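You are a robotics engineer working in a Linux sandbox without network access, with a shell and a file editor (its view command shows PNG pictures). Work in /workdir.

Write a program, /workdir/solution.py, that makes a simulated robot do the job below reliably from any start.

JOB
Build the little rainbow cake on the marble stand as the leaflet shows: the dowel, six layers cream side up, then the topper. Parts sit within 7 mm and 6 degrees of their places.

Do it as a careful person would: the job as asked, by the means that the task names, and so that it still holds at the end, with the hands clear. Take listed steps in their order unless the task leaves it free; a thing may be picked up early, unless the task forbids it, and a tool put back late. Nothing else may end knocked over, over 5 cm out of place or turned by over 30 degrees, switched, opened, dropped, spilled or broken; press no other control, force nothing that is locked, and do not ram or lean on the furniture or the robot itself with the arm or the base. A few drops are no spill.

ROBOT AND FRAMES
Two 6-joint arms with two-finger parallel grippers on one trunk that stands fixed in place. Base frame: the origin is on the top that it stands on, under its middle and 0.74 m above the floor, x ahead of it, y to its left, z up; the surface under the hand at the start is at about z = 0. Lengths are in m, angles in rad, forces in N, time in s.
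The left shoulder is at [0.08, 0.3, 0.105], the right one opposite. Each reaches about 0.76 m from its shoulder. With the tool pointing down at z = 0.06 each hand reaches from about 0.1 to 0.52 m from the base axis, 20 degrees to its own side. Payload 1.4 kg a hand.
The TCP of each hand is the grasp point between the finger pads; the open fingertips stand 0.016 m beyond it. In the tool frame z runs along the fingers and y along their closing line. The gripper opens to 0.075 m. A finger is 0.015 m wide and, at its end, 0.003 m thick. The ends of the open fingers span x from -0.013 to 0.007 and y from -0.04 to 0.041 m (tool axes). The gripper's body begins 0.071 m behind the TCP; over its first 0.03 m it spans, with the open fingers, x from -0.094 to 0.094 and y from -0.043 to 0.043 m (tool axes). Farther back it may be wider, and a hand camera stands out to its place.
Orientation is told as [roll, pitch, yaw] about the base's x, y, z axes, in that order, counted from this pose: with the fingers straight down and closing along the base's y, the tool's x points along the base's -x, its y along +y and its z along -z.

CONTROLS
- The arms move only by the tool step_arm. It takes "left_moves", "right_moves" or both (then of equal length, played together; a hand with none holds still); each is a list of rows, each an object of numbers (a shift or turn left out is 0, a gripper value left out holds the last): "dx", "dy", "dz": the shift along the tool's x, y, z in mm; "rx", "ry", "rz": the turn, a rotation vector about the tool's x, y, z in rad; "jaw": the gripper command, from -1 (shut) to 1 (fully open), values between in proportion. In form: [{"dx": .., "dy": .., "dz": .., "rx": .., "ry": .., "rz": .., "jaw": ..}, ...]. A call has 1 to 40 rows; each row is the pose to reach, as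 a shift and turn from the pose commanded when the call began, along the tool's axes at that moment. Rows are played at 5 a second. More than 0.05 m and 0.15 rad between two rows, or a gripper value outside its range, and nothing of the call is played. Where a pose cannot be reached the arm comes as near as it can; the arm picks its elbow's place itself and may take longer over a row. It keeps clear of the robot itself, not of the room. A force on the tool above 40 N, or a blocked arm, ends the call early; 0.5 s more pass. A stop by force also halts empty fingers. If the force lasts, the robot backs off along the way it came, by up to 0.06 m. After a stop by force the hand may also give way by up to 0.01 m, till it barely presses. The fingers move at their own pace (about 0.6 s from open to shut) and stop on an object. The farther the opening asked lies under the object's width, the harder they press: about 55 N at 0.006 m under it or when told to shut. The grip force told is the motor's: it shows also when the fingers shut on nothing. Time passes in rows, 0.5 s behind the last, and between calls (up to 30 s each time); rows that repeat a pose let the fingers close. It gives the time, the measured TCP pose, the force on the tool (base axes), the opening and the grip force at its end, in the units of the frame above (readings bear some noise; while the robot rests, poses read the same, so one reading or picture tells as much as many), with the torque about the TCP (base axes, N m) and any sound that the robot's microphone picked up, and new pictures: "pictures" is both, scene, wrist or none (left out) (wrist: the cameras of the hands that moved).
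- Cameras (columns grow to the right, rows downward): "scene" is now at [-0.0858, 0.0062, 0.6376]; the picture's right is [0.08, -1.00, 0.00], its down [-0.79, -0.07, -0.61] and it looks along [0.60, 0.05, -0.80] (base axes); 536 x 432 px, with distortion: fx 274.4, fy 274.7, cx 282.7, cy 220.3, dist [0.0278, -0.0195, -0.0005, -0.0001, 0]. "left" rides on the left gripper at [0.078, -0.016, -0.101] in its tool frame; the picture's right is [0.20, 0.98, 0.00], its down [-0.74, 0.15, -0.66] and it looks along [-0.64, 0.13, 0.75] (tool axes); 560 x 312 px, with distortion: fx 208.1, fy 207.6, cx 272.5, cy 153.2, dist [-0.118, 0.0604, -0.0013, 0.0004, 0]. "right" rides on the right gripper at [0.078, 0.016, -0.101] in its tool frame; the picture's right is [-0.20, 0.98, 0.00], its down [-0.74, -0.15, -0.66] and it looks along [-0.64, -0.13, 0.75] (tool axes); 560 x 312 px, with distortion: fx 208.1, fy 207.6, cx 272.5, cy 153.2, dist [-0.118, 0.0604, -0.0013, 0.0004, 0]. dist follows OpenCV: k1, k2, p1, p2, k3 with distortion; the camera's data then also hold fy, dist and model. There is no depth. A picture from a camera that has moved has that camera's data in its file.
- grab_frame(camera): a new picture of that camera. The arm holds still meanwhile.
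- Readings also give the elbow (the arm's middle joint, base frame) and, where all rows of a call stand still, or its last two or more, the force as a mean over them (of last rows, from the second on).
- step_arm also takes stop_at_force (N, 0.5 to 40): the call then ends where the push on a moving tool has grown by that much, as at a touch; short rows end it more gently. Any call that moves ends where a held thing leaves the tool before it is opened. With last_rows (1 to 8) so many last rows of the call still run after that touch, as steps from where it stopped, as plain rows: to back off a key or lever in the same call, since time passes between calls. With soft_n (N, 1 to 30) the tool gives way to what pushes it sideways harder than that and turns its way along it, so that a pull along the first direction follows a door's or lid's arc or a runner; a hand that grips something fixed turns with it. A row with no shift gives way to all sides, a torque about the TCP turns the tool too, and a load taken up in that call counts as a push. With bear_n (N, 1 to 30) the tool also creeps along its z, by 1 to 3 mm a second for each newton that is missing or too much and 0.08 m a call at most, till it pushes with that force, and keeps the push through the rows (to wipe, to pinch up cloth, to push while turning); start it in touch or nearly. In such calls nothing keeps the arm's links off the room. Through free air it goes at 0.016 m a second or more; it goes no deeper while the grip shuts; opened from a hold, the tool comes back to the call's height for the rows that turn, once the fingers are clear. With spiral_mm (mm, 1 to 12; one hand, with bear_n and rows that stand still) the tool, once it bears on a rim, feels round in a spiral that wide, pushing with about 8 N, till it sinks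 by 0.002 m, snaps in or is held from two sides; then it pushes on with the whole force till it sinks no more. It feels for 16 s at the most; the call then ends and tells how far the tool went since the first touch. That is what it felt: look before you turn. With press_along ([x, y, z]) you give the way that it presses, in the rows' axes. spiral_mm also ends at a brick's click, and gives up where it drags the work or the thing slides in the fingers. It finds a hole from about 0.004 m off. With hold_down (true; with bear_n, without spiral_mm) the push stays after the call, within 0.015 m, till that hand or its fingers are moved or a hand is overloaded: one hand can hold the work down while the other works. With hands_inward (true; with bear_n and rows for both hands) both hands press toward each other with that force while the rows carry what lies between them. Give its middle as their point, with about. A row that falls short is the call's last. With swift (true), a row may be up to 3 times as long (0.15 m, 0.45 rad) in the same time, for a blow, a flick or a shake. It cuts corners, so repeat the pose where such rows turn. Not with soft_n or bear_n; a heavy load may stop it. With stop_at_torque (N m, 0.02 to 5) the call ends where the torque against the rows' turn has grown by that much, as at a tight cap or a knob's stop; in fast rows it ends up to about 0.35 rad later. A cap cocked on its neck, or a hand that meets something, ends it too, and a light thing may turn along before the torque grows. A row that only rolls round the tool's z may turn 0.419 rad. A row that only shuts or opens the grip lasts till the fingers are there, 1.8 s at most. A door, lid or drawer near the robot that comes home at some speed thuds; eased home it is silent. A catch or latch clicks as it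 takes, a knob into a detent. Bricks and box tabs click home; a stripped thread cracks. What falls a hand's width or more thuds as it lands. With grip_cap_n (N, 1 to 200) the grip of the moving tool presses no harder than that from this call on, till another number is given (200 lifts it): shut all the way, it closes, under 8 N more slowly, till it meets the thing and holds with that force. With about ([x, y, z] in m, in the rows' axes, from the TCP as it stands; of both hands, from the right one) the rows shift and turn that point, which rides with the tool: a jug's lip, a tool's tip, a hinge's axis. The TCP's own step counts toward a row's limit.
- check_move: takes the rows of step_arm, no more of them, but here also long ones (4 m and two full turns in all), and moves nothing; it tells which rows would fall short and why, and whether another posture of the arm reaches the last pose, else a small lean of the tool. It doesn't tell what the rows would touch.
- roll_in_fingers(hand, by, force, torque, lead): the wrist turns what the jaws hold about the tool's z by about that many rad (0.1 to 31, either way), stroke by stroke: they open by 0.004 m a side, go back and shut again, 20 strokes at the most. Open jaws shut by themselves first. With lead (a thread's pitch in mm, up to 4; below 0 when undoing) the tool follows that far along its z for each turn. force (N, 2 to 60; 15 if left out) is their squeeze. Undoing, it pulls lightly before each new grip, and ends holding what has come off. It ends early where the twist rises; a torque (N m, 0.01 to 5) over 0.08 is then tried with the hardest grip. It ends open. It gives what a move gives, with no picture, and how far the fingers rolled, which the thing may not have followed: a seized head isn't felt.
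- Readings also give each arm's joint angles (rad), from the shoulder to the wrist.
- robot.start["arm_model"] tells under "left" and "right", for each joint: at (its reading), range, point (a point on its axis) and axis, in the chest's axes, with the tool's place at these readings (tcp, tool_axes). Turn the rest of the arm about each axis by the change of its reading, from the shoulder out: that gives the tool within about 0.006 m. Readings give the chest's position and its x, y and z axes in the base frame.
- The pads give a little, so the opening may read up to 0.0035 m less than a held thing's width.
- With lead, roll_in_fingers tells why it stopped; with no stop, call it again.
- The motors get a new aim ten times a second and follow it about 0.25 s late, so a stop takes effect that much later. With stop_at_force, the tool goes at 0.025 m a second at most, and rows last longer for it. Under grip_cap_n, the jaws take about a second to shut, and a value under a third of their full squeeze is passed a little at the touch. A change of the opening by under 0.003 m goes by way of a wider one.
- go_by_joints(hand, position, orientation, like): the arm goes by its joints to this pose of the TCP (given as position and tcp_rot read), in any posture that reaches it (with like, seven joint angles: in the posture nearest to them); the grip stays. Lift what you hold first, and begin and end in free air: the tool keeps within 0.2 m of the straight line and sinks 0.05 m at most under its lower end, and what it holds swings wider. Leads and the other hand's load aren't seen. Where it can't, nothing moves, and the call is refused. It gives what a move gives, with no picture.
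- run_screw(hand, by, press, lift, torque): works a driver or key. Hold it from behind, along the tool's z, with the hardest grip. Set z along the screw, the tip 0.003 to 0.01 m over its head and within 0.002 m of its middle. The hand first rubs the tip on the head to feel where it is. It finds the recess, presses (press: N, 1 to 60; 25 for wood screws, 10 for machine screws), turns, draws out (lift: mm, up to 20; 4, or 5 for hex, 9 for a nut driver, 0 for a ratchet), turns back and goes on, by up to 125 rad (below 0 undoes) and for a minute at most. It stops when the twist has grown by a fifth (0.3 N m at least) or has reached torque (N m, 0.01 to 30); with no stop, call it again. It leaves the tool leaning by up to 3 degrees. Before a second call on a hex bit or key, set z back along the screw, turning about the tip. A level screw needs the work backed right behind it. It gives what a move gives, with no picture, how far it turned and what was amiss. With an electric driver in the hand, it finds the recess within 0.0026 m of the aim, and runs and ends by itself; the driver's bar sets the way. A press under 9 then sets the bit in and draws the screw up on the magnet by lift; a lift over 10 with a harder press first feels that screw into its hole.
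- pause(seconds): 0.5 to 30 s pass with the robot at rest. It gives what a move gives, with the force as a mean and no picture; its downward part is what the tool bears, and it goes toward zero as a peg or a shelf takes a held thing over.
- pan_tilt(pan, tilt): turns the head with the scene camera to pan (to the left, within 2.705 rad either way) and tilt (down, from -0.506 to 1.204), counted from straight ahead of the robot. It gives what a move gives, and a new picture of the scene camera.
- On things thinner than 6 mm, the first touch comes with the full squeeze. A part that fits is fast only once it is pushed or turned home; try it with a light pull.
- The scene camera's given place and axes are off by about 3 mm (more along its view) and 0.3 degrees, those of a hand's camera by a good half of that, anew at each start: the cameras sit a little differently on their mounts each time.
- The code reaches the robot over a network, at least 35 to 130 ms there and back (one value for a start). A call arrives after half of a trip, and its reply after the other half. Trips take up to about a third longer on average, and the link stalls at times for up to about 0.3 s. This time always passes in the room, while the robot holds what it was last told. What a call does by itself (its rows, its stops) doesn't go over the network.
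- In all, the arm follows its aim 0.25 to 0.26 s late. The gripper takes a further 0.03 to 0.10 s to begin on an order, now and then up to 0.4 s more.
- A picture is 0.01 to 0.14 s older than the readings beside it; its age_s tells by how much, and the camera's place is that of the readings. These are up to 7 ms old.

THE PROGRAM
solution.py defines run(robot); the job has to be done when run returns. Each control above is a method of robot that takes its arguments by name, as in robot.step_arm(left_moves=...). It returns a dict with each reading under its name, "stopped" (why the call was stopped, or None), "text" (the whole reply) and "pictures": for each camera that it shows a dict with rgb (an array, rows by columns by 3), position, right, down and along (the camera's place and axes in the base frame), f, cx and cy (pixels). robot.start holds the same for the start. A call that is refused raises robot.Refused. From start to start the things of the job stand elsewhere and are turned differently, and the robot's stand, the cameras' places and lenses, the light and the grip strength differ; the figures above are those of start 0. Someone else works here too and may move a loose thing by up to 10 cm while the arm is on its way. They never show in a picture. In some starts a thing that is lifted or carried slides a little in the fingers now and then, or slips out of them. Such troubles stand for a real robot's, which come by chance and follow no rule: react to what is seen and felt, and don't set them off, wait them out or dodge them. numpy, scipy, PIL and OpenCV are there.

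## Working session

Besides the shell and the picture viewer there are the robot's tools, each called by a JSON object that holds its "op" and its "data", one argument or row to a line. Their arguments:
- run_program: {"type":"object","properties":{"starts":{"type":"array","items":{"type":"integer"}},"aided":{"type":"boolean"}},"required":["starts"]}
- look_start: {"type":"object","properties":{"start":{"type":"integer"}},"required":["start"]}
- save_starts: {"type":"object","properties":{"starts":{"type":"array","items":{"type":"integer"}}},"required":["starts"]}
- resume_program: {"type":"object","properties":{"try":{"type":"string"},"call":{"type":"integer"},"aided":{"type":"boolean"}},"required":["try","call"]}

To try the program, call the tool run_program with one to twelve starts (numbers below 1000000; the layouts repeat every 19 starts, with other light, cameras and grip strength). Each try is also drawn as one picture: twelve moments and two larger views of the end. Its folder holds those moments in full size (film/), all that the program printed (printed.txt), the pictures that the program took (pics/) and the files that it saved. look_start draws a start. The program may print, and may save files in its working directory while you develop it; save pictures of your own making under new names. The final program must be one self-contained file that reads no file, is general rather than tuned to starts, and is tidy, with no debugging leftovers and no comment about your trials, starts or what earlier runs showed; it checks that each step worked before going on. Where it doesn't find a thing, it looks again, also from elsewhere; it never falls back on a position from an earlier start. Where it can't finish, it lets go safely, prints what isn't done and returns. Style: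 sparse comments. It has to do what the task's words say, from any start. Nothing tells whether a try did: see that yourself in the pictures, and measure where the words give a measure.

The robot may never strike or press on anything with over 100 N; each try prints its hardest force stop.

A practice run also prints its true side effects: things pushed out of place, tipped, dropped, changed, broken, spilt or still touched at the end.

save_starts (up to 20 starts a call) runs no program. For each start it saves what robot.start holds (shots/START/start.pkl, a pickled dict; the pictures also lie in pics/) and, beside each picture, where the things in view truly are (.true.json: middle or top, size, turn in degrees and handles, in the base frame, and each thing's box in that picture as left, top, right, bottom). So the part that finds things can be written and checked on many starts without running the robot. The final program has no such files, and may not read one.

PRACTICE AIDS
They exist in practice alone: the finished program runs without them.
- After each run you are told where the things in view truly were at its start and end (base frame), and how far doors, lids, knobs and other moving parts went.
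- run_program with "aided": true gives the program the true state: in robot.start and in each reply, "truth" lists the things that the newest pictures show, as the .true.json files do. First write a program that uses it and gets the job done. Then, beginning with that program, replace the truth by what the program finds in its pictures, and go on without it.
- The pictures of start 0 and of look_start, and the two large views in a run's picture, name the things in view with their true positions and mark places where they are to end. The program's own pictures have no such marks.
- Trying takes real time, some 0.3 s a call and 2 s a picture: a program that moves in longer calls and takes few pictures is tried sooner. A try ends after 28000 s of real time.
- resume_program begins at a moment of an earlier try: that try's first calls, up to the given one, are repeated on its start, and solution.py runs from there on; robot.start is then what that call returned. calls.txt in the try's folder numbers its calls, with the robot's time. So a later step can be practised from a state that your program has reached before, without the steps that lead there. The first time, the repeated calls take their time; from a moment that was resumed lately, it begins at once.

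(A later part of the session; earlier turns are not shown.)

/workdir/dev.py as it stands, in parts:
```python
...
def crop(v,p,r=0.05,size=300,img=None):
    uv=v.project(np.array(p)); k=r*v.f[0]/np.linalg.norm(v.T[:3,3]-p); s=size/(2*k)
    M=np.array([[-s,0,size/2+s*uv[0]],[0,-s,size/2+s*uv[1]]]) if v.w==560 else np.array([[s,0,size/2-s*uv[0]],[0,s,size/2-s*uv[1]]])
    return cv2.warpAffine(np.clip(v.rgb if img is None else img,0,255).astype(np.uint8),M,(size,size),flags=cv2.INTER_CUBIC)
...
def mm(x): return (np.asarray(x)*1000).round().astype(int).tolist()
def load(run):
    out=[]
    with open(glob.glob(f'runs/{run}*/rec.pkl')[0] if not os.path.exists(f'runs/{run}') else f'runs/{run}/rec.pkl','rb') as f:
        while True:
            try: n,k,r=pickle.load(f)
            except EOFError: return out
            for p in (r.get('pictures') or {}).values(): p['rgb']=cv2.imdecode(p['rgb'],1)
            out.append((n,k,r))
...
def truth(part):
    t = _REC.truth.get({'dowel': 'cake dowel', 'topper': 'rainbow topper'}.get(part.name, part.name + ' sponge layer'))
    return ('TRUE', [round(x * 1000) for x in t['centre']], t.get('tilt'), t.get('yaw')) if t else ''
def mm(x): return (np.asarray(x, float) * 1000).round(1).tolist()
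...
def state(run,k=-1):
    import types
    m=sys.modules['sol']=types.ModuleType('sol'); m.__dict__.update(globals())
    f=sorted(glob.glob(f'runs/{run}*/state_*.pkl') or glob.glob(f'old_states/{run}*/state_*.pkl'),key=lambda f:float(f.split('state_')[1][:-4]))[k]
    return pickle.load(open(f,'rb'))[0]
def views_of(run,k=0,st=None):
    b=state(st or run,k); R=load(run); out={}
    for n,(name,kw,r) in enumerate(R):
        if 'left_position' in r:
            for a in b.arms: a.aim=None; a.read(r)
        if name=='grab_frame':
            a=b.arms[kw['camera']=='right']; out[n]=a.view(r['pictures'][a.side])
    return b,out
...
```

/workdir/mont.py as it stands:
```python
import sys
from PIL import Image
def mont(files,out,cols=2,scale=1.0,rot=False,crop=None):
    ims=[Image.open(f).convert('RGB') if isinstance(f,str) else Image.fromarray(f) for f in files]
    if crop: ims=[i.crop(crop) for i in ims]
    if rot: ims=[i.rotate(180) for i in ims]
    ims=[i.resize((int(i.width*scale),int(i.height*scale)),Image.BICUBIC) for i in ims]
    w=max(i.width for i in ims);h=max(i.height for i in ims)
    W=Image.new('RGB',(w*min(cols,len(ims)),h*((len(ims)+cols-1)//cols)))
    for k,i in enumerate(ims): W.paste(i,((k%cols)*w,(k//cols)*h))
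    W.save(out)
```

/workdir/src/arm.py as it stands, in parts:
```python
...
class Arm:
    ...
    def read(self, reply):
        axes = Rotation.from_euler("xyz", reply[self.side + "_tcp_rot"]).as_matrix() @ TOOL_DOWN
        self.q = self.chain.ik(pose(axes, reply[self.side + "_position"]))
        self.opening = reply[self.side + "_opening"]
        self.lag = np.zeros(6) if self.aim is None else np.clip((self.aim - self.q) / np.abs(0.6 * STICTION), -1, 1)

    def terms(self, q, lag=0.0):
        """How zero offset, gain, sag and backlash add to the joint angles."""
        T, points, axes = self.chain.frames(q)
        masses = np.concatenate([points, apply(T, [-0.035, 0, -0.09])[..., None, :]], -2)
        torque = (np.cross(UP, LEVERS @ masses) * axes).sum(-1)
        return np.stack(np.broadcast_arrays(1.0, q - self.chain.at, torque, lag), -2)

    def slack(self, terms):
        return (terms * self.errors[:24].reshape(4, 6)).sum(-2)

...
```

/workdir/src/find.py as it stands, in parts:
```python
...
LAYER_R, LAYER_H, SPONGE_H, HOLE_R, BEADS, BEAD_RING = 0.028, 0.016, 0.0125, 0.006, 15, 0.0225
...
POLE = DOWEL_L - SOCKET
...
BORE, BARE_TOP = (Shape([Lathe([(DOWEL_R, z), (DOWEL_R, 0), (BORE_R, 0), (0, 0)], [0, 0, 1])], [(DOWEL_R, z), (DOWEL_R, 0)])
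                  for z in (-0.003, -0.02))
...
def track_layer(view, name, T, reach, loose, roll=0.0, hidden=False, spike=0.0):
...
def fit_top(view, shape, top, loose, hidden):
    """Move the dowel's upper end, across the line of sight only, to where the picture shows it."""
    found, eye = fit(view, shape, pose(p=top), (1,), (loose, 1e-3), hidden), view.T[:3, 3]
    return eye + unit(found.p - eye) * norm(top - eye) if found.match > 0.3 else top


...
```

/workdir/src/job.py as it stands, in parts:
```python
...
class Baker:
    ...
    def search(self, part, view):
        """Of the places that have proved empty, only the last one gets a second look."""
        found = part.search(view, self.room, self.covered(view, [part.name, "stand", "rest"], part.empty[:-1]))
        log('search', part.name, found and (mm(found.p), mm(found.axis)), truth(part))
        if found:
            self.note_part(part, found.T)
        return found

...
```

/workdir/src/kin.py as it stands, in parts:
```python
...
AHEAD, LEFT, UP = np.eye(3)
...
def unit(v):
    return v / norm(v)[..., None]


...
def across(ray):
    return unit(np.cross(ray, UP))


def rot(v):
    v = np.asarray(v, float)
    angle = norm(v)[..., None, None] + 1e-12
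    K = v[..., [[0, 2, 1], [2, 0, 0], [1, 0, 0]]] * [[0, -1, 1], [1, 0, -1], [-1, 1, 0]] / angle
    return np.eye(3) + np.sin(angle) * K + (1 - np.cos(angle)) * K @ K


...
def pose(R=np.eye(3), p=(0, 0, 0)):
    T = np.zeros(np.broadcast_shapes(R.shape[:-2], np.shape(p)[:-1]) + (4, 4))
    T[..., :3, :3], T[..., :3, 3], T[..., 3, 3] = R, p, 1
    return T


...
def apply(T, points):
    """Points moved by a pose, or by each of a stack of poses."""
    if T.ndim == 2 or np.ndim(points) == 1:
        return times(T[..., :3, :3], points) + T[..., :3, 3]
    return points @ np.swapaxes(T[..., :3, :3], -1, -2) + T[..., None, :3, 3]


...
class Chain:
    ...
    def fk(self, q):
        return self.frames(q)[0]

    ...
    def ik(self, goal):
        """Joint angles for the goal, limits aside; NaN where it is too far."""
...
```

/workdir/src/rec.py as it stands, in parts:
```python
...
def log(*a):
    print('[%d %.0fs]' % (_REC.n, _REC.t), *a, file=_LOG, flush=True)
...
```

```bash
cd /workdir && cut -c1-230 runs/033_start110/log.txt | sed -n 1,95p
```

```text
[3 4s] stock ([347.5, -25.0, 4.0], np.float32(0.49)) [603.8, 220.0, 134.5] ([412.5, -55.0, 42.0], np.float32(0.87))
[3 4s] new place of orange [254.2, 96.1, 8.1]
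[3 4s] new place of yellow [198.3, 13.8, 8.0]
[3 4s] new place of red [358.7, 142.4, 8.0]
[3 4s] new place of blue [183.7, -108.7, 6.9]
[3 4s] new place of green [421.5, 249.6, 8.2]
[3 4s] new place of purple [285.6, 238.6, 8.2]
[3 4s] new place of brown [260.8, -292.9, 8.2]
[3 4s] new place of pink [354.6, -293.9, 8.0]
[3 4s] search dowel ([457.5, -195.0, 14.0], [0.0, 0.0, 1000.0]) ('TRUE', [451, -200, 74], 0, -90.0)
[3 4s] topper guess ([472.6, -289.9, -1.7], 257)
[3 4s] search topper ([463.3, -284.7, 8.5], [-120.6, -684.1, 719.3]) ('TRUE', [452, -313, 31], 44, 68.0)
[12 19s] choose dowel right 0.0 lean 0.58 width [38.0, 10.0] q [0.2475 0.1682 1.8624 0.5514 1.5546 0.0104]
[14 33s] spot [-0.0, 0.0, -0.0] ([461.7, -196.0, 14.0], [1.0, -5.9, 1000.0], np.float32(0.95)) was [457.5, -195.0, 14.0] ('TRUE', [451, -200, 74], 0, -90.0)
[14 33s] choose dowel right -0.7 lean 0.58 width [38.0, 10.0] q [0.2405 0.1825 1.8458 0.554  1.5509 0.0047]
[16 42s] at grasp [464.1, -194.3, 14.0] [3.1, -23.8, 999.7] 0.95 off [-3.5, -0.2, 0.1] lag [-2.4, -2.6, -10.6, 4.3, -1.2, 0.7] ('TRUE', [451, -200, 74], 0, -90.0)
[18 47s] at grasp [464.2, -195.1, 14.0] [3.9, -27.7, 999.6] 0.94 off [-0.7, 0.7, -0.1] lag [1.4, -1.6, -8.7, 1.5, -0.2, 1.0] ('TRUE', [451, -200, 74], 0, -90.0)
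[19 48s] opening 8.6 ('TRUE', [451, -201, 74], 1, -91.0)
[20 50s] seat cost 0.0 layover inf
[20 50s] viewpoint left 795 [0.0, 0.24, 0.36, 0.5, 0.3] room 35.9 cos 0.3
[23 55s]    right held [410.1, -55.3, 86.8] [5.9, -18.3, 999.8] 0.46 mouth [415.2, -54.2, 42.9] [0.0, 0.0, 1000.0] 0.93
[24 55s]    left held [407.9, -55.6, 85.9] [13.0, -11.3, 999.9] 0.41 mouth [414.1, -55.2, 43.4] [0.0, -0.0, 1000.0] 0.93
[24 55s]    resid 0.4
[24 55s] offset [-5.4, -1.2, 43.5] miss [-7.0, -2.4] axis [6.5, -8.9] mouth [415.5, -54.1, 42.6] ('TRUE', [400, -61, 145], 1, -70.0) 
[26 61s]    right held [415.2, -52.1, 52.3] [5.8, -12.0, 999.9] 0.3 mouth [416.3, -52.7, 42.3] [0.1, -0.0, 1000.0] 0.92
[27 61s]    left held [412.2, -55.4, 53.4] [10.0, -7.8, 999.9] 0.43 mouth [414.0, -55.6, 43.4] [0.0, -0.0, 1000.0] 0.94
[27 61s]    resid 0.5
[27 61s] offset [-1.8, 0.3, 10.0] miss [-2.9, -0.5] axis [6.0, -5.4] mouth [417.0, -52.4, 41.5] ('TRUE', [403, -59, 110], 0, -70.0) 
[29 66s]    right held [418.6, -50.6, 50.9] [12.5, -24.8, 999.6] 0.29 mouth [417.6, -53.1, 41.9] [0.0, -0.0, 1000.0] 0.89
[30 66s]    left held [414.1, -54.2, 52.4] [22.2, -14.7, 999.6] 0.47 mouth [414.5, -56.0, 42.9] [0.0, -0.0, 1000.0] 0.94
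[30 66s]    resid 0.7
[30 66s] offset [-0.3, 1.7, 9.4] miss [-1.3, 1.0] axis [13.1, -9.4] mouth [418.9, -52.4, 40.4] ('TRUE', [405, -58, 108], 1, -70.0) 
[32 71s]    right held [419.9, -53.2, 49.4] [-9.3, 15.2, 999.8] 0.28 mouth [420.0, -51.8, 39.3] [-0.0, -0.0, 1000.0] 0.85
[33 71s]    left held [414.6, -57.2, 53.0] [-7.9, 16.7, 999.8] 0.46 mouth [415.2, -55.7, 42.9] [-0.0, -0.1, 1000.0] 0.91
[33 71s]    resid 0.3
[33 71s] offset [-0.4, -1.6, 10.0] miss [-1.5, -2.4] axis [-3.4, 7.8] mouth [420.3, -51.6, 39.0] ('TRUE', [404, -60, 107], 2, -70.0) 
[35 76s]    right held [419.7, -50.5, 47.2] [30.3, -47.5, 998.4] 0.29 mouth [422.1, -50.9, 37.2] [0.0, -0.0, 1000.0] 0.78
[36 76s]    left held [413.3, -54.7, 53.0] [38.8, -39.0, 998.5] 0.43 mouth [415.4, -56.5, 42.9] [-0.0, 0.0, 1000.0] 0.89
[36 76s]    resid -0.6
[36 76s] offset [-1.3, 1.0, 9.6] miss [-2.4, 0.3] axis [29.3, -26.8] mouth [421.0, -51.5, 38.4] ('TRUE', [404, -59, 105], 1, -69.0) 
[38 82s]    right held [422.7, -51.8, 46.8] [8.9, -17.8, 999.8] 0.28 mouth [420.3, -51.5, 36.9] [0.1, 0.0, 1000.0] 0.63
[39 82s]    left held [416.9, -57.6, 52.7] [7.5, -19.3, 999.8] 0.44 mouth [417.0, -57.0, 42.5] [-0.1, -0.1, 1000.0] 0.94
[39 82s]    resid 1.3
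[39 82s] offset [0.5, -1.2, 10.0] miss [-0.6, -2.1] axis [4.7, -10.1] mouth [422.1, -50.6, 35.0] ('TRUE', [404, -58, 103], 3, -69.0) 
[41 87s]    right held [423.6, -49.7, 42.5] [8.4, -15.6, 999.8] 0.25 mouth [422.4, -50.7, 35.0] [0.0, -0.0, 1000.0] 0.65
[42 87s]    left held [417.6, -56.6, 50.0] [9.7, -14.1, 999.9] 0.48 mouth [418.2, -57.6, 42.5] [-0.1, -0.0, 1000.0] 0.82
[42 87s]    resid 1.1
[42 87s] offset [0.0, 0.4, 7.1] miss [-0.8, -0.3] axis [5.8, -7.1] mouth [423.6, -50.1, 33.8] ('TRUE', [404, -56, 100], 4, -69.0) 
[43 89s] sunk to 3.1 lag [-1.9, 28.7, -2.6, 4.0, -0.5, -0.6]
[46 95s]    right held [425.3, -49.3, 43.8] [-1.3, -4.9, 1000.0] 0.29 mouth [423.5, -49.4, 33.5] [0.1, -0.0, 1000.0] 0.68
[47 95s]    left held [419.6, -58.0, 52.8] [1.4, -2.0, 1000.0] 0.44 mouth [418.5, -58.0, 42.0] [-0.1, -0.1, 1000.0] 0.93
[47 95s]    resid 0.2
[47 95s] offset [1.3, -0.2, 10.7] miss [0.1, -1.1] axis [0.3, -2.8] mouth [424.0, -49.1, 32.9] ('TRUE', [405, -56, 102], 5, -69.0) 
[48 98s] sunk to -8.0 lag [-0.6, 52.2, 6.4, -10.2, 4.1, 1.4]
[51 104s]    right held [424.8, -47.7, 42.1] [2.9, -5.6, 1000.0] 0.26 mouth [425.2, -50.1, 32.5] [0.0, 0.0, 1000.0] 0.61
[52 104s]    left held [417.6, -56.1, 51.6] [8.4, 0.2, 1000.0] 0.46 mouth [420.7, -59.3, 41.6] [-0.1, -0.0, 1000.0] 0.75
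[52 104s]    resid 1.2
[52 104s] offset [-1.7, 1.8, 9.3] miss [-2.8, 1.0] axis [6.9, -1.5] mouth [426.5, -49.5, 31.2] ('TRUE', [403, -55, 100], 5, -69.0) 
[53 109s] TROUBLE dowel it will not go in ('TRUE', [404, -56, 100], 5, -69.0) 
[53 109s] CHECKPOINT
[59 121s] stock ([347.5, -25.0, 4.0], np.float32(0.49)) [603.8, 220.0, 134.5] ([412.5, -55.0, 42.0], np.float32(0.85))
[59 121s] seat cost 0.01 layover inf
[59 121s] viewpoint left 795 [-0.6, 0.24, 0.36, 0.5, 0.3] room 37.9 cos -0.23
[62 134s]    right held [402.6, -60.0, 78.1] [26.5, 3.9, 999.6] 0.34 mouth [414.0, -55.2, 43.7] [0.0, -0.0, 1000.0] 0.93
[63 134s]    left held [392.4, -61.4, 76.8] [-44.2, -8.5, 999.0] 0.25 mouth [413.8, -57.3, 45.8] [0.0, -0.0, 1000.0] 0.96
[63 134s]    resid 6.4
[63 134s] offset [-20.6, -9.1, 35.7] miss [-23.1, -11.1] axis [-22.6, -17.4] mouth [423.2, -50.9, 33.2] ('TRUE', [383, -67, 138], 4, -70.0) 
[65 140s]    right held [423.8, -52.5, 41.4] [-1.9, 17.3, 999.8] 0.37 mouth [424.2, -50.7, 33.5] [0.0, 0.0, 1000.0] 0.97
[66 140s]    left held [412.4, -59.4, 53.7] [-3.9, 16.8, 999.9] 0.5 mouth [413.9, -58.4, 45.3] [0.1, -0.0, 1000.0] 0.95
[66 140s]    resid 0.6
[66 140s] offset [-1.1, -2.2, 8.0] miss [-2.1, -3.0] axis [-0.1, 11.0] mouth [425.0, -50.3, 32.6] ('TRUE', [404, -57, 109], 5, -70.0) 
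[68 145s]    right held [426.0, -49.2, 40.5] [2.1, -3.8, 1000.0] 0.39 mouth [425.9, -50.7, 32.6] [0.0, 0.0, 1000.0] 0.93
[69 145s]    left held [413.5, -57.0, 53.2] [-1.8, -4.7, 1000.0] 0.52 mouth [413.8, -58.3, 45.3] [0.0, -0.0, 1000.0] 0.96
[69 145s]    resid 0.3
[69 145s] offset [-0.3, 1.3, 7.9] miss [-1.3, 0.6] axis [-0.0, -2.6] mouth [426.3, -50.5, 32.1] ('TRUE', [405, -55, 108], 5, -70.0) 
[71 150s]    right held [427.4, -49.2, 40.8] [-4.0, 2.2, 1000.0] 0.4 mouth [425.3, -49.6, 32.5] [0.0, -0.0, 1000.0] 0.93
[72 150s]    left held [414.5, -58.1, 53.6] [-11.8, 0.4, 999.9] 0.52 mouth [414.1, -59.1, 45.3] [-0.1, -0.0, 1000.0] 0.96
[72 150s]    resid 1.4
[72 150s] offset [0.7, -0.2, 7.9] miss [-0.3, -0.9] axis [-6.5, -0.8] mouth [426.7, -49.0, 30.8] ('TRUE', [406, -57, 109], 5, -70.0) 
[73 153s] sunk to -0.5 lag [-0.7, 42.6, -10.0, 4.7, -1.8, 0.1]
[76 158s]    right held [429.2, -48.0, 39.1] [1.2, -0.2, 1000.0] 0.41 mouth [426.4, -50.0, 31.2] [0.0, -0.0, 1000.0] 0.92
[77 158s]    left held [415.2, -57.4, 53.2] [-6.6, -2.0, 1000.0] 0.53 mouth [414.0, -59.4, 45.3] [0.1, -0.0, 1000.0] 0.95
[77 158s]    resid 1.2
[77 158s] offset [1.4, 1.4, 7.7] miss [0.4, 0.7] axis [-1.9, -1.9] mouth [427.8, -49.4, 29.6] ('TRUE', [407, -55, 109], 5, -70.0) 
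[78 161s] sunk to 8.3 lag [-0.6, 18.9, -3.6, 9.1, 2.6, -1.1]
[79 161s]    in line left (-1.1, -22.7, -8.3, np.float32(0.47))
[80 161s]    in line right (-2.3, 0.6, -8.3, np.float32(0.35))
[81 164s] lowered [-0.4, 2.1, 9.8] beyond 5.0
[81 164s] TROUBLE dowel it does not slide home ('TRUE', [405, -56, 87], 4, -70.0) 
[81 164s] CHECKPOINT
[87 176s] stock ([347.5, -25.0, 4.0], np.float32(0.5)) [603.8, 220.0, 134.5] ([400.0, -57.5, 42.0], np.float32(0.85))
[87 176s] seat cost 0.05 layover inf
[87 176s] viewpoint left 795 [-0.2, 0.24, 0.24, 0.5, 0.3] room 43.1 cos 0.36
[90 189s]    right held [402.6, -61.4, 78.4] [21.7, 16.9, 999.6] 0.41 mouth [409.0, -59.4, 37.3] [-0.0, 0.0, 1000.0] 0.95
[91 189s]    left held [389.4, -67.1, 83.7] [61.0, 40.5, 997.3] 0.44 mouth [406.5, -60.7, 43.0] [0.1, -0.0, 1000.0] 0.94
```

```bash
cd /workdir && cat > t78.py <<'E'
from dev import *
run=sys.argv[1]; side=sys.argv[2]; lo,hi=int(sys.argv[3]),int(sys.argv[4])
b=state(run,0); R=load(run); a=b.arms[side=='right']
aim=None
for n,(name,k,r) in enumerate(R):
    if name=='go_by_joints' and k['hand']==side: aim=np.delete(k['like'],2)
    if name=='step_arm' and side+'_moves' in k:
        row=k[side+'_moves'][-1]
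        T=a.chain.fk(aim)@pose(rot([row['rx'],row['ry'],row['rz']]),np.array([row['dx'],row['dy'],row['dz']])/1000)
        aim=a.chain.ik(T); a.aim=aim; a.read(r)
        if lo<=n<=hi: print(n,len(k[side+'_moves']),'aim',(aim*1000).round(0),'lag',((aim-a.q)*1000).round(0),'slack',(a.slack(a.terms(a.q,a.lag))*1000).round(0),r[side+'_ft_force'])
print(a.errors[:24].reshape(4,6), a.droop)
E
python3 t78.py 033_start110 right 20 81; cut -c1-230 runs/033_start101/log.txt | grep -n "CHECKPOINT" | tail -4
```

```text
20 9 aim [ 238.  175. 1675.  733. 1550.    3.] lag [ -1.   0. -21.  22.   4.   6.] slack [ 10.   5. -26.   2.  12. -17.] [-3.6, -0.8, -3.4]
22 8 aim [ 603.  222. 1538.  825. 1556.   14.] lag [ -1.  10.  12. -16.   4.   5.] slack [  4.   3. -28.   9.  12. -17.] [1.7, 0.0, 2.3]
25 25 aim [ 604.  223. 1641.  707. 1557.   -0.] lag [-3. -4. -2. -1. -0. -1.] slack [  5.   4. -27.   6.  13. -14.] [-0.1, 0.2, -0.8]
28 21 aim [ 608.  228. 1643.  699. 1563.   -3.] lag [-1. -6.  1. -2. -1. -1.] slack [  4.   4. -27.   6.  14. -14.] [2.1, 1.3, 1.3]
31 21 aim [ 612.  222. 1656.  686. 1578.   -6.] lag [-1. -1. -7.  2.  0.  1.] slack [  4.   4. -26.   5.  14. -15.] [-1.3, -0.2, -0.9]
34 21 aim [ 610.  225. 1659.  679. 1568.   -6.] lag [ 0. -4. -4. -4.  1.  2.] slack [  3.   4. -26.   6.  13. -15.] [0.8, 0.1, 0.2]
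37 22 aim [ 629.  220. 1675.  663. 1608.  -12.] lag [ 1. -4. -6.  1.  1. -0.] slack [  2.   4. -26.   5.  14. -14.] [-0.4, -0.1, -0.5]
40 21 aim [ 638.  228. 1673.  661. 1621.   -9.] lag [ 1. -6. -6.  3. -0. -0.] slack [  2.   4. -26.   5.  14. -14.] [-1.3, -0.4, -2.5]
43 9 aim [ 638.  295. 1673.  661. 1621.   -9.] lag [-2. 29. -3.  4. -1. -1.] slack [  4.   1. -27.   4.  14. -14.] [-5.1, -4.3, 0.4]
44 3 aim [ 636.  229. 1657.  687. 1620.  -10.] lag [ -0. -35. -17.  27.   0.  -1.] slack [  3.   4. -26.   2.  14. -14.] [2.2, 1.0, -4.4]
45 22 aim [ 642.  230. 1670.  663. 1631.  -10.] lag [-0. -3. -5.  2. -1. -0.] slack [  3.   4. -26.   5.  14. -14.] [-0.6, -0.2, -0.5]
48 9 aim [ 642.  302. 1670.  663. 1631.  -10.] lag [ -1.  52.   6. -10.   4.   1.] slack [  3.   1. -27.   7.  13. -15.] [-6.7, -5.7, 5.0]
49 3 aim [ 641.  227. 1653.  690. 1628.  -12.] lag [  1. -40. -11.  19.   4.   1.] slack [  2.   4. -26.   2.  13. -14.] [3.1, 1.5, -4.2]
50 22 aim [ 645.  228. 1679.  655. 1633.  -10.] lag [ 0. -4. -4.  1.  1. -1.] slack [  2.   4. -26.   5.  14. -14.] [1.5, 0.8, -0.3]
53 21 aim [ 642.  228. 1684.  647. 1633.  -15.] lag [-2. -0. -6.  0.  3.  1.] slack [  3.   4. -26.   5.  13. -14.] [-1.7, -1.7, -1.7]
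54 7 aim [ 644.  230. 1508.  828. 1630.  -16.] lag [-1.  2. -4.  9. -3. -1.] slack [  3.   3. -27.   3.  15. -14.] [-2.5, -1.8, -1.5]
57 16 aim [-473. -367. 1909. 1102. 1557.   13.] lag [ -5.  -8.   3.  21. -10.   8.] slack [ 24.  22. -27.   1.  16. -18.] [3.9, -0.7, 2.4]
60 15 aim [ 657.  170. 1605.  794. 1651.   13.] lag [  4.  15. -16. -22.  17.   6.] slack [  0.   4. -26.   9.  10. -17.] [-5.0, -3.2, -2.5]
64 25 aim [ 638.  273. 1566.  777. 1629.   -6.] lag [-1. -6. -1. -5. -1.  1.] slack [  3.   3. -27.   6.  14. -15.] [2.2, 1.4, 0.3]
67 21 aim [ 635.  278. 1560.  775. 1621.   -4.] lag [-0. -4. -7.  1.  1.  1.] slack [  3.   3. -26.   5.  14. -15.] [0.9, 0.7, -0.3]
70 21 aim [ 633.  281. 1556.  780. 1621.   -7.] lag [-2. -3. -9.  4. -2. -1.] slack [  4.   2. -26.   4.  15. -14.] [0.9, -0.1, 0.1]
73 9 aim [ 633.  346. 1556.  780. 1621.   -7.] lag [ -1.  43. -10.   5.  -2.   0.] slack [  3.   0. -26.   4.  15. -14.] [-3.3, -1.7, 3.4]
74 3 aim [ 636.  281. 1539.  806. 1622.   -6.] lag [ -1. -21. -19.  18.  -2.   0.] slack [  3.   3. -26.   2.  14. -14.] [0.5, -1.6, -3.9]
75 21 aim [ 633.  287. 1543.  792. 1618.   -6.] lag [ 0. -9. -2.  1.  0. -1.] slack [  3.   3. -27.   5.  14. -14.] [2.1, 1.0, 0.3]
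78 9 aim [ 633.  359. 1543.  792. 1618.   -6.] lag [-1. 19. -4.  9.  3. -1.] slack [  3.  -1. -27.   3.  13. -14.] [-4.5, -3.0, 0.0]
81 10 aim [ 633.  301. 1685.  649. 1617.   -6.] lag [-1. 31.  6. -3.  5. -1.] slack [  3.   1. -27.   6.  12. -14.] [-3.0, -2.3, 2.4]
[[ 0.0132  0.0207 -0.0267  0.0035  0.0134 -0.0144]
 [-0.0167 -0.0088  0.0006 -0.0012  0.0095 -0.0068]
 [ 0.     -0.0023 -0.      0.001  -0.0007  0.    ]
 [-0.004  -0.0016 -0.0011 -0.0035 -0.0039 -0.0046]] [ 0.0006  0.0031  0.0051 -0.0002 -0.0021 -0.0003]
188:[182 355s] CHECKPOINT
287:[228 445s] CHECKPOINT
376:[272 527s] CHECKPOINT
433:[308 600s] CHECKPOINT
```

```bash
cd /workdir && cat > t79.py <<'E'
from dev import *
b,V=views_of('033_start110',0)
ims=[]
for n in (23,26,29,32,35,41):
    ims.append(crop(V[n],np.array([.417,-.053,.06]),0.045,330))
for n in (24,27,42):
    ims.append(crop(V[n],np.array([.414,-.055,.06]),0.045,330))
mont(ims,'v/a.png',3,1)
E
python3 t79.py
```

```text
(no output)
```

View /workdir/v/a.png

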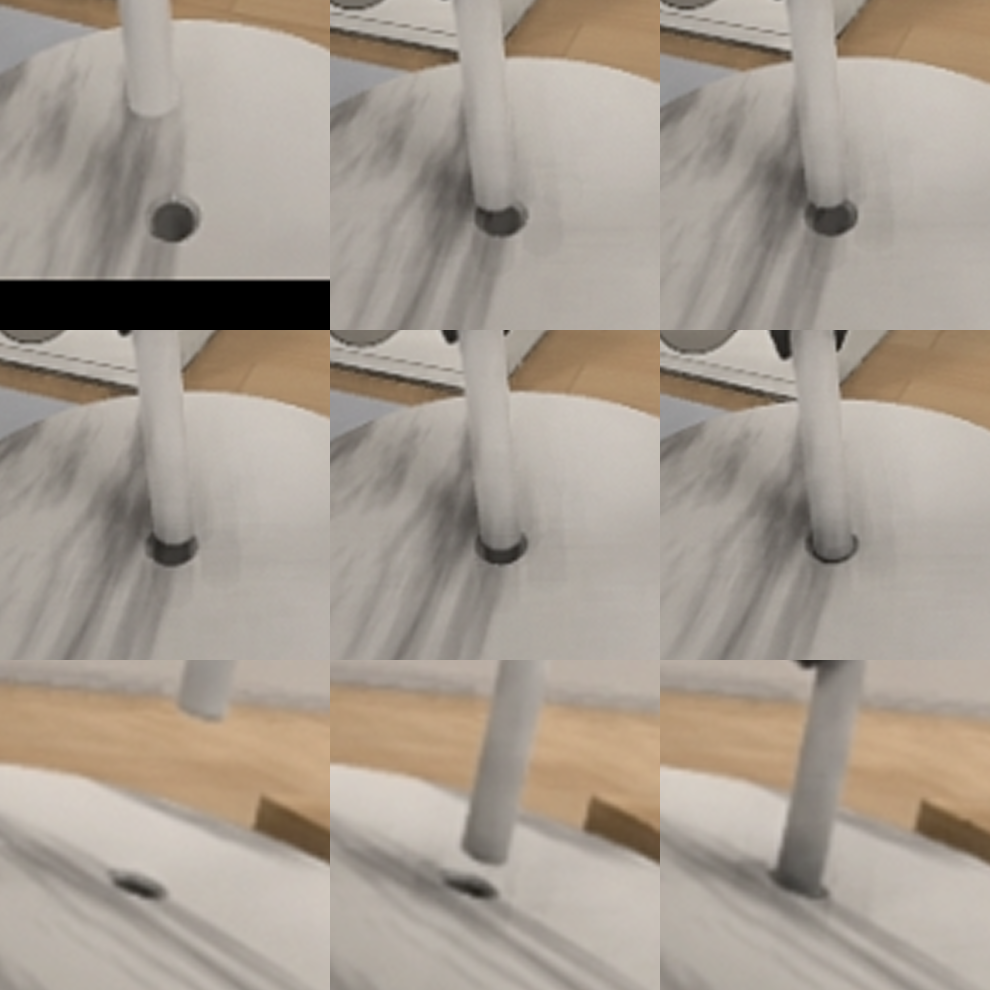

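```bash
cd /workdir && cut -c1-250 runs/033_start101/log.txt | sed -n 189,262p
```

```text
[182 355s] choose topper right 0.91 lean 0.99 width [75.0, 49.0] q [ 0.2963  0.8406  1.0281  1.01    1.1917 -0.0422]
[184 359s]    guesses [(254, [652.8, 237.6, 719.3]), (211, [652.8, 237.6, 719.3]), (206, [694.7, 0.0, 719.3])]
[184 359s] spot [-0.0, 0.0, 0.0] ([504.5, -94.2, 0.1], [723.6, 116.7, 680.3], np.float32(0.92)) was [494.1, -91.7, 4.9] ('TRUE', [523, -92, 23], 44, -91.0)
[184 359s] choose topper right 0.2 lean 1.1 width [75.0, 49.0] q [0.3484 0.8767 0.9544 1.0308 1.3822 0.015 ]
[186 368s]       topper 254 [0.0, -0.0, 0.0] 0.86
[186 368s]    pin -7.2 0.25 -5.0 15.0
[186 368s] at grasp [508.7, -92.1, -5.9] [718.2, 129.0, 683.8] 0.86 off [-1.5, -0.8, 8.8] lag [-0.8, 0.1, -5.0, 0.6, -0.8, 1.4] ('TRUE', [523, -92, 23], 44, -91.0)
[188 374s]       topper 301 [0.0, -0.0, 0.0] 0.84
[188 374s]    pin -7.0 0.27 -5.0 14.5
[188 374s] at grasp [508.6, -91.7, -5.8] [723.6, 116.7, 680.3] 0.84 off [0.2, 1.3, -0.2] lag [0.9, -3.2, -4.5, 0.3, -1.3, -0.9] ('TRUE', [523, -92, 23], 44, -91.0)
[189 376s] opening 48.6 ('TRUE', [523, -93, 23], 44, -90.0)
[190 378s] seat cost 0.85 layover inf
[190 378s] viewpoint left 302 [-0.2, 0.19, 0.3, 0.5, 0.18] room 39.5 cos -0.18
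[193 384s]       topper 187 [0.0, -0.0, 0.0] 0.95
[193 384s]    pin 27.4 0.0 -1.0 21.5
[193 384s]    right held [267.8, 91.8, 170.7] [3.1, 44.3, 999.0] 0.95 mouth [269.3, 96.4, 141.0] [0.0, 0.0, 1000.0] 0.83
[194 384s]       topper 116 [-0.0, -0.0, 0.0] 0.86
[194 384s]    pin 19.6 -0.01 -1.5 14.5
[194 384s]    left held [265.6, 99.6, 171.9] [-22.6, 28.3, 999.3] 0.86 mouth [269.1, 93.7, 136.7] [0.0, 0.0, 1000.0] 0.85
[194 384s]    resid -3.8
[194 384s] offset [1.5, -1.4, 32.3] miss [3.8, 3.4] axis [-2.6, 27.4] mouth [266.2, 93.3, 142.3] ('TRUE', [262, 92, 201], 2, -68.0) ('TRUE', [263, 92, 78], 0, -65.0)
[196 390s]       topper 188 [0.0, -0.0, 0.0] 0.95
[196 390s]    pin 27.3 0.0 -1.0 21.5
[196 390s]    right held [265.6, 92.3, 146.5] [-2.2, 3.7, 1000.0] 0.95 mouth [270.2, 98.4, 140.4] [0.0, 0.0, 1000.0] 0.76
[197 390s]       topper 146 [-0.0, -0.0, 0.0] 0.87
[197 390s]    pin 15.5 -0.01 -1.5 12.0
[197 390s]    left held [261.9, 98.7, 147.9] [-6.7, 0.7, 1000.0] 0.87 mouth [269.4, 93.4, 136.2] [0.0, 0.0, 1000.0] 0.82
[197 390s]    resid -2.6
[197 390s] offset [-1.7, -3.2, 8.3] miss [-1.4, -2.5] axis [-1.9, 0.1] mouth [267.4, 95.5, 140.8] ('TRUE', [259, 90, 176], 1, -67.0) ('TRUE', [263, 92, 78], 0, -65.0)
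[199 395s]       topper 184 [0.0, -0.0, 0.0] 0.95
[199 395s]    pin 27.7 0.0 -1.0 21.5
[199 395s]    right held [268.3, 94.3, 145.4] [1.0, 2.9, 1000.0] 0.95 mouth [270.5, 98.1, 140.0] [0.0, 0.0, 1000.0] 0.76
[200 395s]       topper 146 [-0.0, -0.0, 0.0] 0.81
[200 395s]    pin 15.0 -0.01 2.5 15.0
[200 395s]    left held [262.4, 102.6, 143.5] [10.2, 8.2, 999.9] 0.81 mouth [269.4, 93.9, 136.1] [0.0, 0.0, 1000.0] 0.82
[200 395s]    resid 1.7
[200 395s] offset [-0.1, -1.6, 3.4] miss [0.0, -1.3] axis [5.7, 6.4] mouth [268.4, 95.9, 140.3] ('TRUE', [262, 92, 175], 1, -67.0) ('TRUE', [263, 92, 78], 0, -65.0)
[201 398s] sunk to 12.3 lag [-0.1, 14.4, 1.1, -5.6, -0.7, 2.1]
[202 398s]       topper 146 [-0.0, -0.0, 0.0] 0.78
[202 398s]    pin 6.6 0.07 2.0 7.5
[202 398s]    in line left (6.2, -192.3, -5.8, np.float32(0.78))
[205 404s]       topper 192 [0.0, -0.0, 0.0] 0.95
[205 404s]    pin 27.4 0.0 -1.0 21.5
[205 404s]    right held [268.1, 93.6, 149.3] [-1.6, -0.1, 1000.0] 0.95 mouth [270.3, 96.3, 140.8] [0.0, 0.0, 1000.0] 0.82
[206 404s]       topper 139 [-0.0, -0.0, 0.0] 0.81
[206 404s]    pin 16.1 -0.02 -1.5 12.0
[206 404s]    left held [262.6, 101.7, 150.5] [1.1, 1.5, 1000.0] 0.81 mouth [269.2, 93.0, 136.2] [0.0, 0.0, 1000.0] 0.83
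[206 404s]    resid -2.4
[206 404s] offset [-0.3, -0.8, 10.6] miss [0.2, 0.3] axis [0.6, 0.4] mouth [268.4, 94.4, 141.2] ('TRUE', [261, 91, 178], 1, -67.0) ('TRUE', [263, 92, 78], 1, -66.0)
[207 407s] sunk to 13.2 lag [-2.6, 12.4, -6.5, -0.6, -3.8, 1.7]
[208 407s]       topper 144 [-0.0, -0.0, 0.0] 0.84
[208 407s]    pin 4.8 -0.18 -1.5 7.5
[208 407s]    in line left (-6.0, 137.5, -10.1, np.float32(0.84))
[211 414s]       topper 182 [0.0, -0.0, 0.0] 0.95
[211 414s]    pin 27.5 0.0 -1.0 21.5
[211 414s]    right held [269.0, 92.5, 145.7] [1.2, -0.5, 1000.0] 0.95 mouth [270.0, 98.5, 140.3] [0.0, 0.0, 1000.0] 0.77
[212 414s]       topper 146 [-0.0, -0.0, 0.0] 0.8
[212 414s]    pin 16.6 0.0 2.0 15.0
[212 414s]    left held [262.9, 100.5, 143.8] [17.1, 9.1, 999.8] 0.8 mouth [269.6, 93.5, 136.1] [0.0, 0.0, 1000.0] 0.81
[212 414s]    resid 1.8
[212 414s] offset [0.8, -4.0, 3.4] miss [1.0, -3.7] axis [8.2, 7.2] mouth [268.2, 96.6, 140.6] ('TRUE', [263, 90, 175], 1, -67.0) ('TRUE', [263, 92, 78], 0, -66.0)
[214 419s]       topper 200 [0.0, -0.0, 0.0] 0.95
[214 419s]    pin 27.2 0.0 -1.5 21.0
[214 419s]    right held [269.1, 94.6, 150.9] [2.7, -0.4, 1000.0] 0.95 mouth [270.9, 95.6, 140.5] [0.0, 0.0, 1000.0] 0.83
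[215 419s]       topper 140 [-0.0, -0.0, 0.0] 0.84
[215 419s]    pin 16.3 -0.02 -1.5 12.0
[215 419s]    left held [263.6, 102.6, 151.7] [-4.2, -5.4, 1000.0] 0.84 mouth [269.6, 93.2, 136.2] [0.0, 0.0, 1000.0] 0.82
[215 419s]    resid -2.0
[215 419s] offset [-0.1, 0.7, 12.1] miss [0.5, 2.0] axis [0.3, -3.4] mouth [269.2, 93.9, 140.8] ('TRUE', [262, 92, 180], 1, -67.0) ('TRUE', [263, 92, 78], 0, -66.0)
[217 425s]       topper 184 [0.0, -0.0, 0.0] 0.95
[217 425s]    pin 27.5 0.01 -1.0 21.5
[217 425s]    right held [268.5, 92.7, 145.4] [-6.1, 7.7, 1000.0] 0.95 mouth [269.5, 97.8, 140.3] [0.0, 0.0, 1000.0] 0.75
[218 425s]       topper 134 [-0.0, -0.0, 0.0] 0.83
[218 425s]    pin 17.5 -0.01 3.0 16.0
```

```bash
cd /workdir && cat > t79.py <<'E'
from dev import *
b,V=views_of('033_start101',6)
ims=[]
for n in (193,196,199,205,211,214):
    ims.append(crop(V[n],np.array([.269,.095,.143]),0.025,250))
for n in (194,197,200,202,206,208):
    ims.append(crop(V[n],np.array([.267,.096,.15]),0.04,250))
mont(ims,'v/a.png',3,1)
E
python3 t79.py
```

```text
(no output)
```

View /workdir/v/a.png

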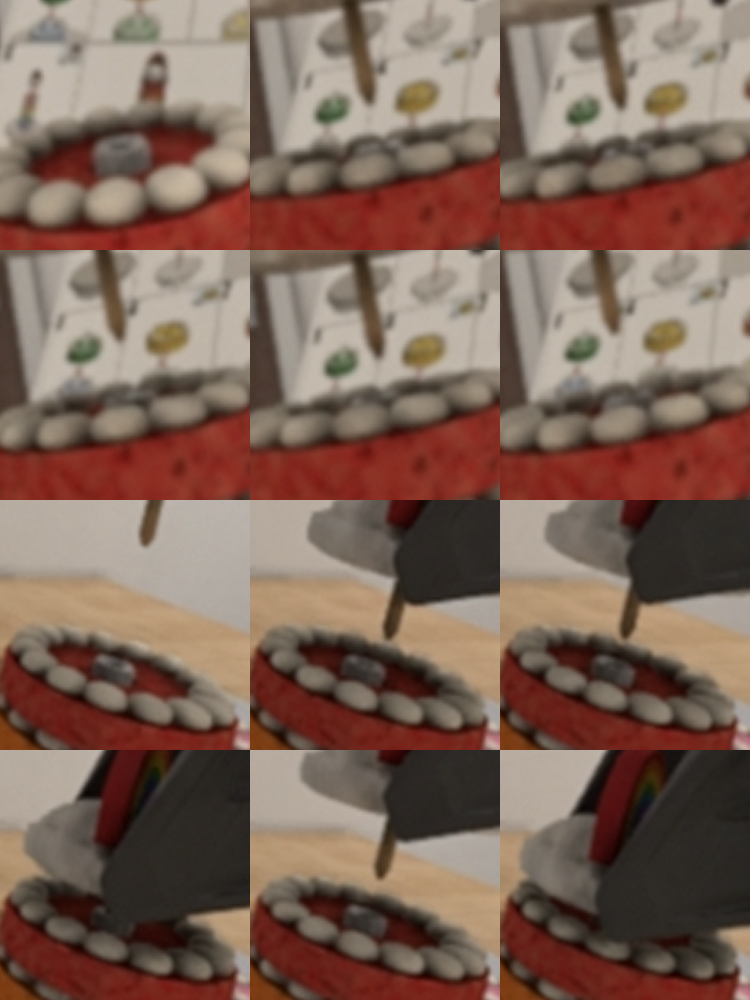

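```bash
cd /workdir && cat > t80.py <<'E'
import glob,re,collections
rows=[]; its=collections.defaultdict(list)
for f in sorted(glob.glob('runs/*/log.txt')):
    run=f.split('/')[1]
    if run<'022': continue
    L=open(f).read().split('\n'); name=None; n=0; s=0
    for i,l in enumerate(L):
        m=re.search(r'choose (\w+)',l)
        if m: name=m.group(1)
        if 'seat cost' in l: n=s=0
        if '] offset' in l: n+=1
        if 'sunk to' in l: s+=1
        if ('lowered' in l or 'TROUBLE' in l) and n: its[name if name in('dowel','topper') else 'layer'].append((n,s,run,'T' if 'TROUBLE' in l else '')); n=0
        if 'in line' in l and 'pin' in L[i-1]: rows.append((float(L[i-1].split('pin')[1].split()[0]),run,l[:90],L[i-1].split('pin')[1]))
for k,v in its.items():
    print(k,len(v),sorted(collections.Counter(x[0] for x in v).items()),'sinks',sorted(collections.Counter(x[1] for x in v).items()))
    print('   ',[x for x in v if x[0]>5])
for r in sorted(rows):
    if 4<r[0]<11: print(r[1],r[2],r[3])
E
python3 t80.py
```

```text
dowel 68 [(1, 23), (2, 10), (3, 16), (4, 8), (5, 4), (6, 1), (7, 2), (9, 4)] sinks [(0, 25), (1, 34), (2, 6), (3, 2), (4, 1)]
    [(9, 3, '029_start42', 'T'), (9, 4, '029_start48', 'T'), (7, 1, '029_start48', ''), (7, 2, '030_start48', ''), (6, 1, '030_start48', ''), (9, 2, '033_start110', 'T'), (9, 3, '033_start110', 'T')]
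layer 203 [(1, 25), (2, 74), (3, 75), (4, 15), (5, 11), (6, 3)] sinks [(1, 203)]
    [(6, 1, '023_start43', ''), (6, 1, '028_start21', ''), (6, 1, '028_start30', '')]
topper 31 [(2, 4), (3, 6), (4, 10), (5, 4), (6, 4), (8, 1), (9, 2)] sinks [(1, 24), (2, 3), (3, 3), (4, 1)]
    [(6, 3, '023_start22', ''), (6, 2, '025_start28', ''), (6, 1, '025_start36', ''), (6, 1, '028_start28', ''), (8, 4, '028_start30', ''), (9, 3, '033_start101', 'T'), (9, 3, '033_start101', 'T')]
030_start48 [367 850s]    in line left (1.3, -137.2, -11.5, np.float32(0.87))  4.1 0.01 -1.0 13.0
033_start101 [270 521s]    in line left (-6.4, 160.4, -7.0, np.float32(0.76))  4.1 -0.29 -1.5 6.0
028_start21 [202 394s]    in line left (2.7, -165.8, -12.0, np.float32(0.87))  4.2 0.09 -1.0 13.5
023_start22 [210 442s]    in line left (-5.8, 133.3, -16.5, np.float32(0.84))  4.5 -0.16 1.5 14.0
025_start37 [221 463s]    in line right (1.3, 35.0, -15.4, np.float32(0.84))  4.5 -0.01 2.0 7.0
028_start30 [240 537s]    in line left (3.8, -251.0, -12.1, np.float32(0.88))  4.5 0.15 -3.0 11.5
028_start35 [194 410s]    in line left (2.6, -144.6, -12.3, np.float32(0.88))  4.6 0.06 0.0 5.5
023_start22 [204 433s]    in line left (-6.7, 157.5, -16.4, np.float32(0.84))  4.7 -0.2 1.5 14.0
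030_start49 [307 784s]    in line right (2.6, -28.5, -11.0, np.float32(0.87))  4.8 0.09 0.5 15.0
033_start101 [208 407s]    in line left (-6.0, 137.5, -10.1, np.float32(0.84))  4.8 -0.18 -1.5 7.5
028_start30 [231 522s]    in line left (3.6, -223.3, -13.3, np.float32(0.88))  4.9 0.1 -0.5 13.5
025_start28 [238 508s]    in line left (-8.5, 219.7, -11.4, np.float32(0.81))  5.1 -0.25 0.0 12.0
028_start30 [249 552s]    in line left (3.6, -237.9, -11.2, np.float32(0.88))  5.1 0.12 -3.0 11.0
023_start20 [206 404s]    in line right (-1.5, 89.0, -19.0, np.float32(0.82))  5.6 -0.04 2.5 16.5
028_start19 [240 525s]    in line left (-1.2, -6.5, -14.0, np.float32(0.9))  5.9 -0.06 1.5 16.5
030_start40 [343 869s]    in line right (2.9, -43.4, -22.9, np.float32(0.85))  6.0 0.03 4.5 16.0
033_start101 [223 433s]    in line left (6.2, -224.1, -7.1, np.float32(0.79))  6.1 0.12 0.0 7.5
023_start38 [243 515s]    in line left (1.2, 67.1, -6.6, np.float32(0.95))  6.3 -0.03 -5.0 15.5
033_start101 [249 486s]    in line left (6.2, -174.6, -7.2, np.float32(0.8))  6.4 0.09 2.0 7.5
033_start101 [202 398s]    in line left (6.2, -192.3, -5.8, np.float32(0.78))  6.6 0.07 2.0 7.5
033_start101 [255 495s]    in line left (5.7, -237.1, -5.1, np.float32(0.79))  7.0 0.12 0.5 8.0
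033_start101 [303 594s]    in line left (-0.1, -57.2, -15.8, np.float32(0.9))  7.2 -0.01 4.5 19.5
028_start26 [200 394s]    in line left (-1.1, 30.6, -15.8, np.float32(0.9))  7.5 0.01 -1.0 17.0
029_start53 [318 771s]    in line left (5.2, -186.6, -10.2, np.float32(0.64))  7.8 0.11 2.0 7.0
025_start27 [210 424s]    in line right (0.9, 12.4, -10.5, np.float32(0.86))  9.5 0.02 1.5 16.5
028_start35 [195 410s]    in line right (-3.1, 62.4, -11.1, np.float32(0.94))  9.5 -0.07 -5.0 17.5
```

```bash
cd /workdir && cat > t81.py <<'E'
from dev import *
import re,collections
sc=[]
for f in sorted(glob.glob('runs/*/log.txt')):
    run=f.split('/')[1]
    if run<'022': continue
    L=open(f).read().split('\n'); R=None
    for i,l in enumerate(L):
        if ' held ' in l and ' pin ' in L[i-1]: sc.append(float(L[i-1].split('pin')[1].split()[0]))
        if 'in line' in l and 'pin' in L[i-1] and os.path.exists(f'runs/{run}/rec.pkl'):
            v=eval(l[l.index('('):])
            if abs(v[0])>3.5 or abs(v[1])>150:
                R=R or load(run); n=int(l[1:].split()[0])
                t={x['name']:x for x in R[n][2].get('truth') or []}
                tp=t.get('rainbow topper'); rd=t.get('red sponge layer')
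                print(run,l[:60],'pin',L[i-1].split('pin')[1],tp and rd and (mm(np.subtract(tp['centre'],rd['centre'])),tp['tilt']))
print(np.histogram(sc,[-50,0,4,6,8,10,15,20,50]))
E
python3 t81.py; df -h /workdir | tail -1
```

```text
023_start22 [204 433s]    in line left (-6.7, 157.5, -16.4, np.float32(0 pin  4.7 -0.2 1.5 14.0 ([-1.0, 2.0, 26.0], 4)
023_start22 [210 442s]    in line left (-5.8, 133.3, -16.5, np.float32(0 pin  4.5 -0.16 1.5 14.0 ([0.0, 2.0, 26.0], 4)
023_start43 [183 368s]    in line left (3.8, -174.2, -4.4, np.float32(0. pin  1.6 -0.13 -5.0 10.0 ([0.0, 2.0, 30.0], 2)
025_start28 [238 508s]    in line left (-8.5, 219.7, -11.4, np.float32(0 pin  5.1 -0.25 0.0 12.0 ([0.0, 3.0, 25.0], 4)
028_start21 [202 394s]    in line left (2.7, -165.8, -12.0, np.float32(0 pin  4.2 0.09 -1.0 13.5 ([1.0, 2.0, 24.0], 3)
028_start30 [231 522s]    in line left (3.6, -223.3, -13.3, np.float32(0 pin  4.9 0.1 -0.5 13.5 ([1.0, 3.0, 23.0], 6)
028_start30 [240 537s]    in line left (3.8, -251.0, -12.1, np.float32(0 pin  4.5 0.15 -3.0 11.5 ([2.0, 2.0, 20.0], 5)
028_start30 [249 552s]    in line left (3.6, -237.9, -11.2, np.float32(0 pin  5.1 0.12 -3.0 11.0 ([1.0, 3.0, 21.0], 6)
029_start53 [318 771s]    in line left (5.2, -186.6, -10.2, np.float32(0 pin  7.8 0.11 2.0 7.0 ([1.0, 0.0, 27.0], 1)
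033_start101 [202 398s]    in line left (6.2, -192.3, -5.8, np.float32(0. pin  6.6 0.07 2.0 7.5 ([0.0, 1.0, 28.0], 2)
033_start101 [208 407s]    in line left (-6.0, 137.5, -10.1, np.float32(0 pin  4.8 -0.18 -1.5 7.5 ([1.0, 2.0, 24.0], 3)
033_start101 [223 433s]    in line left (6.2, -224.1, -7.1, np.float32(0. pin  6.1 0.12 0.0 7.5 ([1.0, 2.0, 25.0], 2)
033_start101 [249 486s]    in line left (6.2, -174.6, -7.2, np.float32(0. pin  6.4 0.09 2.0 7.5 ([0.0, 0.0, 28.0], 3)
033_start101 [255 495s]    in line left (5.7, -237.1, -5.1, np.float32(0. pin  7.0 0.12 0.5 8.0 ([1.0, 3.0, 27.0], 4)
033_start101 [270 521s]    in line left (-6.4, 160.4, -7.0, np.float32(0. pin  4.1 -0.29 -1.5 6.0 ([2.0, 2.0, 24.0], 4)
033_start107 [205 418s]    in line left (-3.8, 47.6, -9.6, np.float32(0.7 pin  1.8 0.1 -4.0 10.0 ([0.0, 2.0, 31.0], 3)
(array([  4,  11,   1,   3,  13,  28,  61, 151]), array([-50,   0,   4,   6,   8,  10,  15,  20,  50]))
/dev/vda        252G  7.0G   75G   9% /
```

```bash
cd /workdir && cat > t82.py <<'E'
from dev import *
import re
for run in ['033_start101','028_start28','028_start30','025_start36','033_start107','033_start106']:
    if not os.path.exists(f'runs/{run}/rec.pkl'): continue
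    L=open(f'runs/{run}/log.txt').read().split('\n')
    b,V=views_of(run,-2); print(run); k=0
    for i,l in enumerate(L):
        if 'right held ' in l and ' pin ' in L[i-1] and k<7:
            k+=1
            n=int(l[1:].split()[0]); m=np.array(eval(re.search(r'mouth (\[.*?\])',l).group(1)))/1000; v=V[n]
            bare=POLE-6*LAYER_H; spike=bare+LAYER_H
            below=track_layer(v,'red',pose(p=m-spike*UP),0.01,(0.006,0.006),0,False,spike)
            if not below: print(n,None); continue
            top=apply(below.T,spike*UP); bo=fit_top(v,BORE,top,[0.001,0.001,0.0003],False); ray=unit(top-v.T[:3,3])
            if k==1: ref=bo; side=across(ray)
            print(' ',n,'slope',round(-ray[2],2),'layer',mm((top-ref)@side),'bore',mm((bo-ref)@side))
E
python3 t82.py
```

```text
033_start101
  193 slope 0.29 layer -0.0 bore 0.0
  196 slope 0.11 layer 1.1 bore 0.5
  199 slope 0.11 layer 0.8 bore 0.6
  205 slope 0.12 layer 1.3 bore 1.8
  211 slope 0.1 layer 0.4 bore -0.5
  214 slope 0.13 layer 1.4 bore 2.1
  217 slope 0.1 layer 1.3 bore 0.4
028_start28
  200 slope 0.25 layer 0.5 bore 0.0
  203 slope 0.11 layer -0.5 bore -0.2
  206 slope 0.1 layer -0.8 bore -0.1
  209 slope 0.08 layer -0.5 bore -1.9
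  212 slope 0.11 layer -0.9 bore -0.0
  215 slope 0.1 layer 0.2 bore 1.1
028_start30
  222 slope 0.54 layer 0.0 bore 0.0
  225 slope 0.38 layer 3.1 bore 2.5
  228 slope 0.41 layer 3.2 bore 2.5
  234 slope 0.38 layer 3.0 bore 2.5
  237 slope 0.39 layer 2.8 bore 2.2
  243 slope 0.38 layer 2.3 bore 1.5
  246 slope 0.41 layer 3.4 bore 2.7
025_start36
  182 slope 0.74 layer -0.4 bore 0.0
  185 slope 0.67 layer 0.3 bore 0.9
  188 slope 0.69 layer -0.1 bore 0.3
  191 slope 0.7 layer 0.7 bore 1.0
  194 slope 0.69 layer 0.2 bore 0.8
  197 slope 0.69 layer 0.2 bore 0.5
033_start107
  190 slope 0.52 layer 0.4 bore 0.0
  193 slope 0.46 layer -0.9 bore -1.1
  196 slope 0.48 layer -0.2 bore -0.4
  199 slope 0.45 layer -0.3 bore -0.6
  202 slope 0.47 layer -0.7 bore -1.0
033_start106
  195 slope 0.31 layer 0.7 bore 0.0
  198 slope 0.31 layer 0.6 bore 0.0
```

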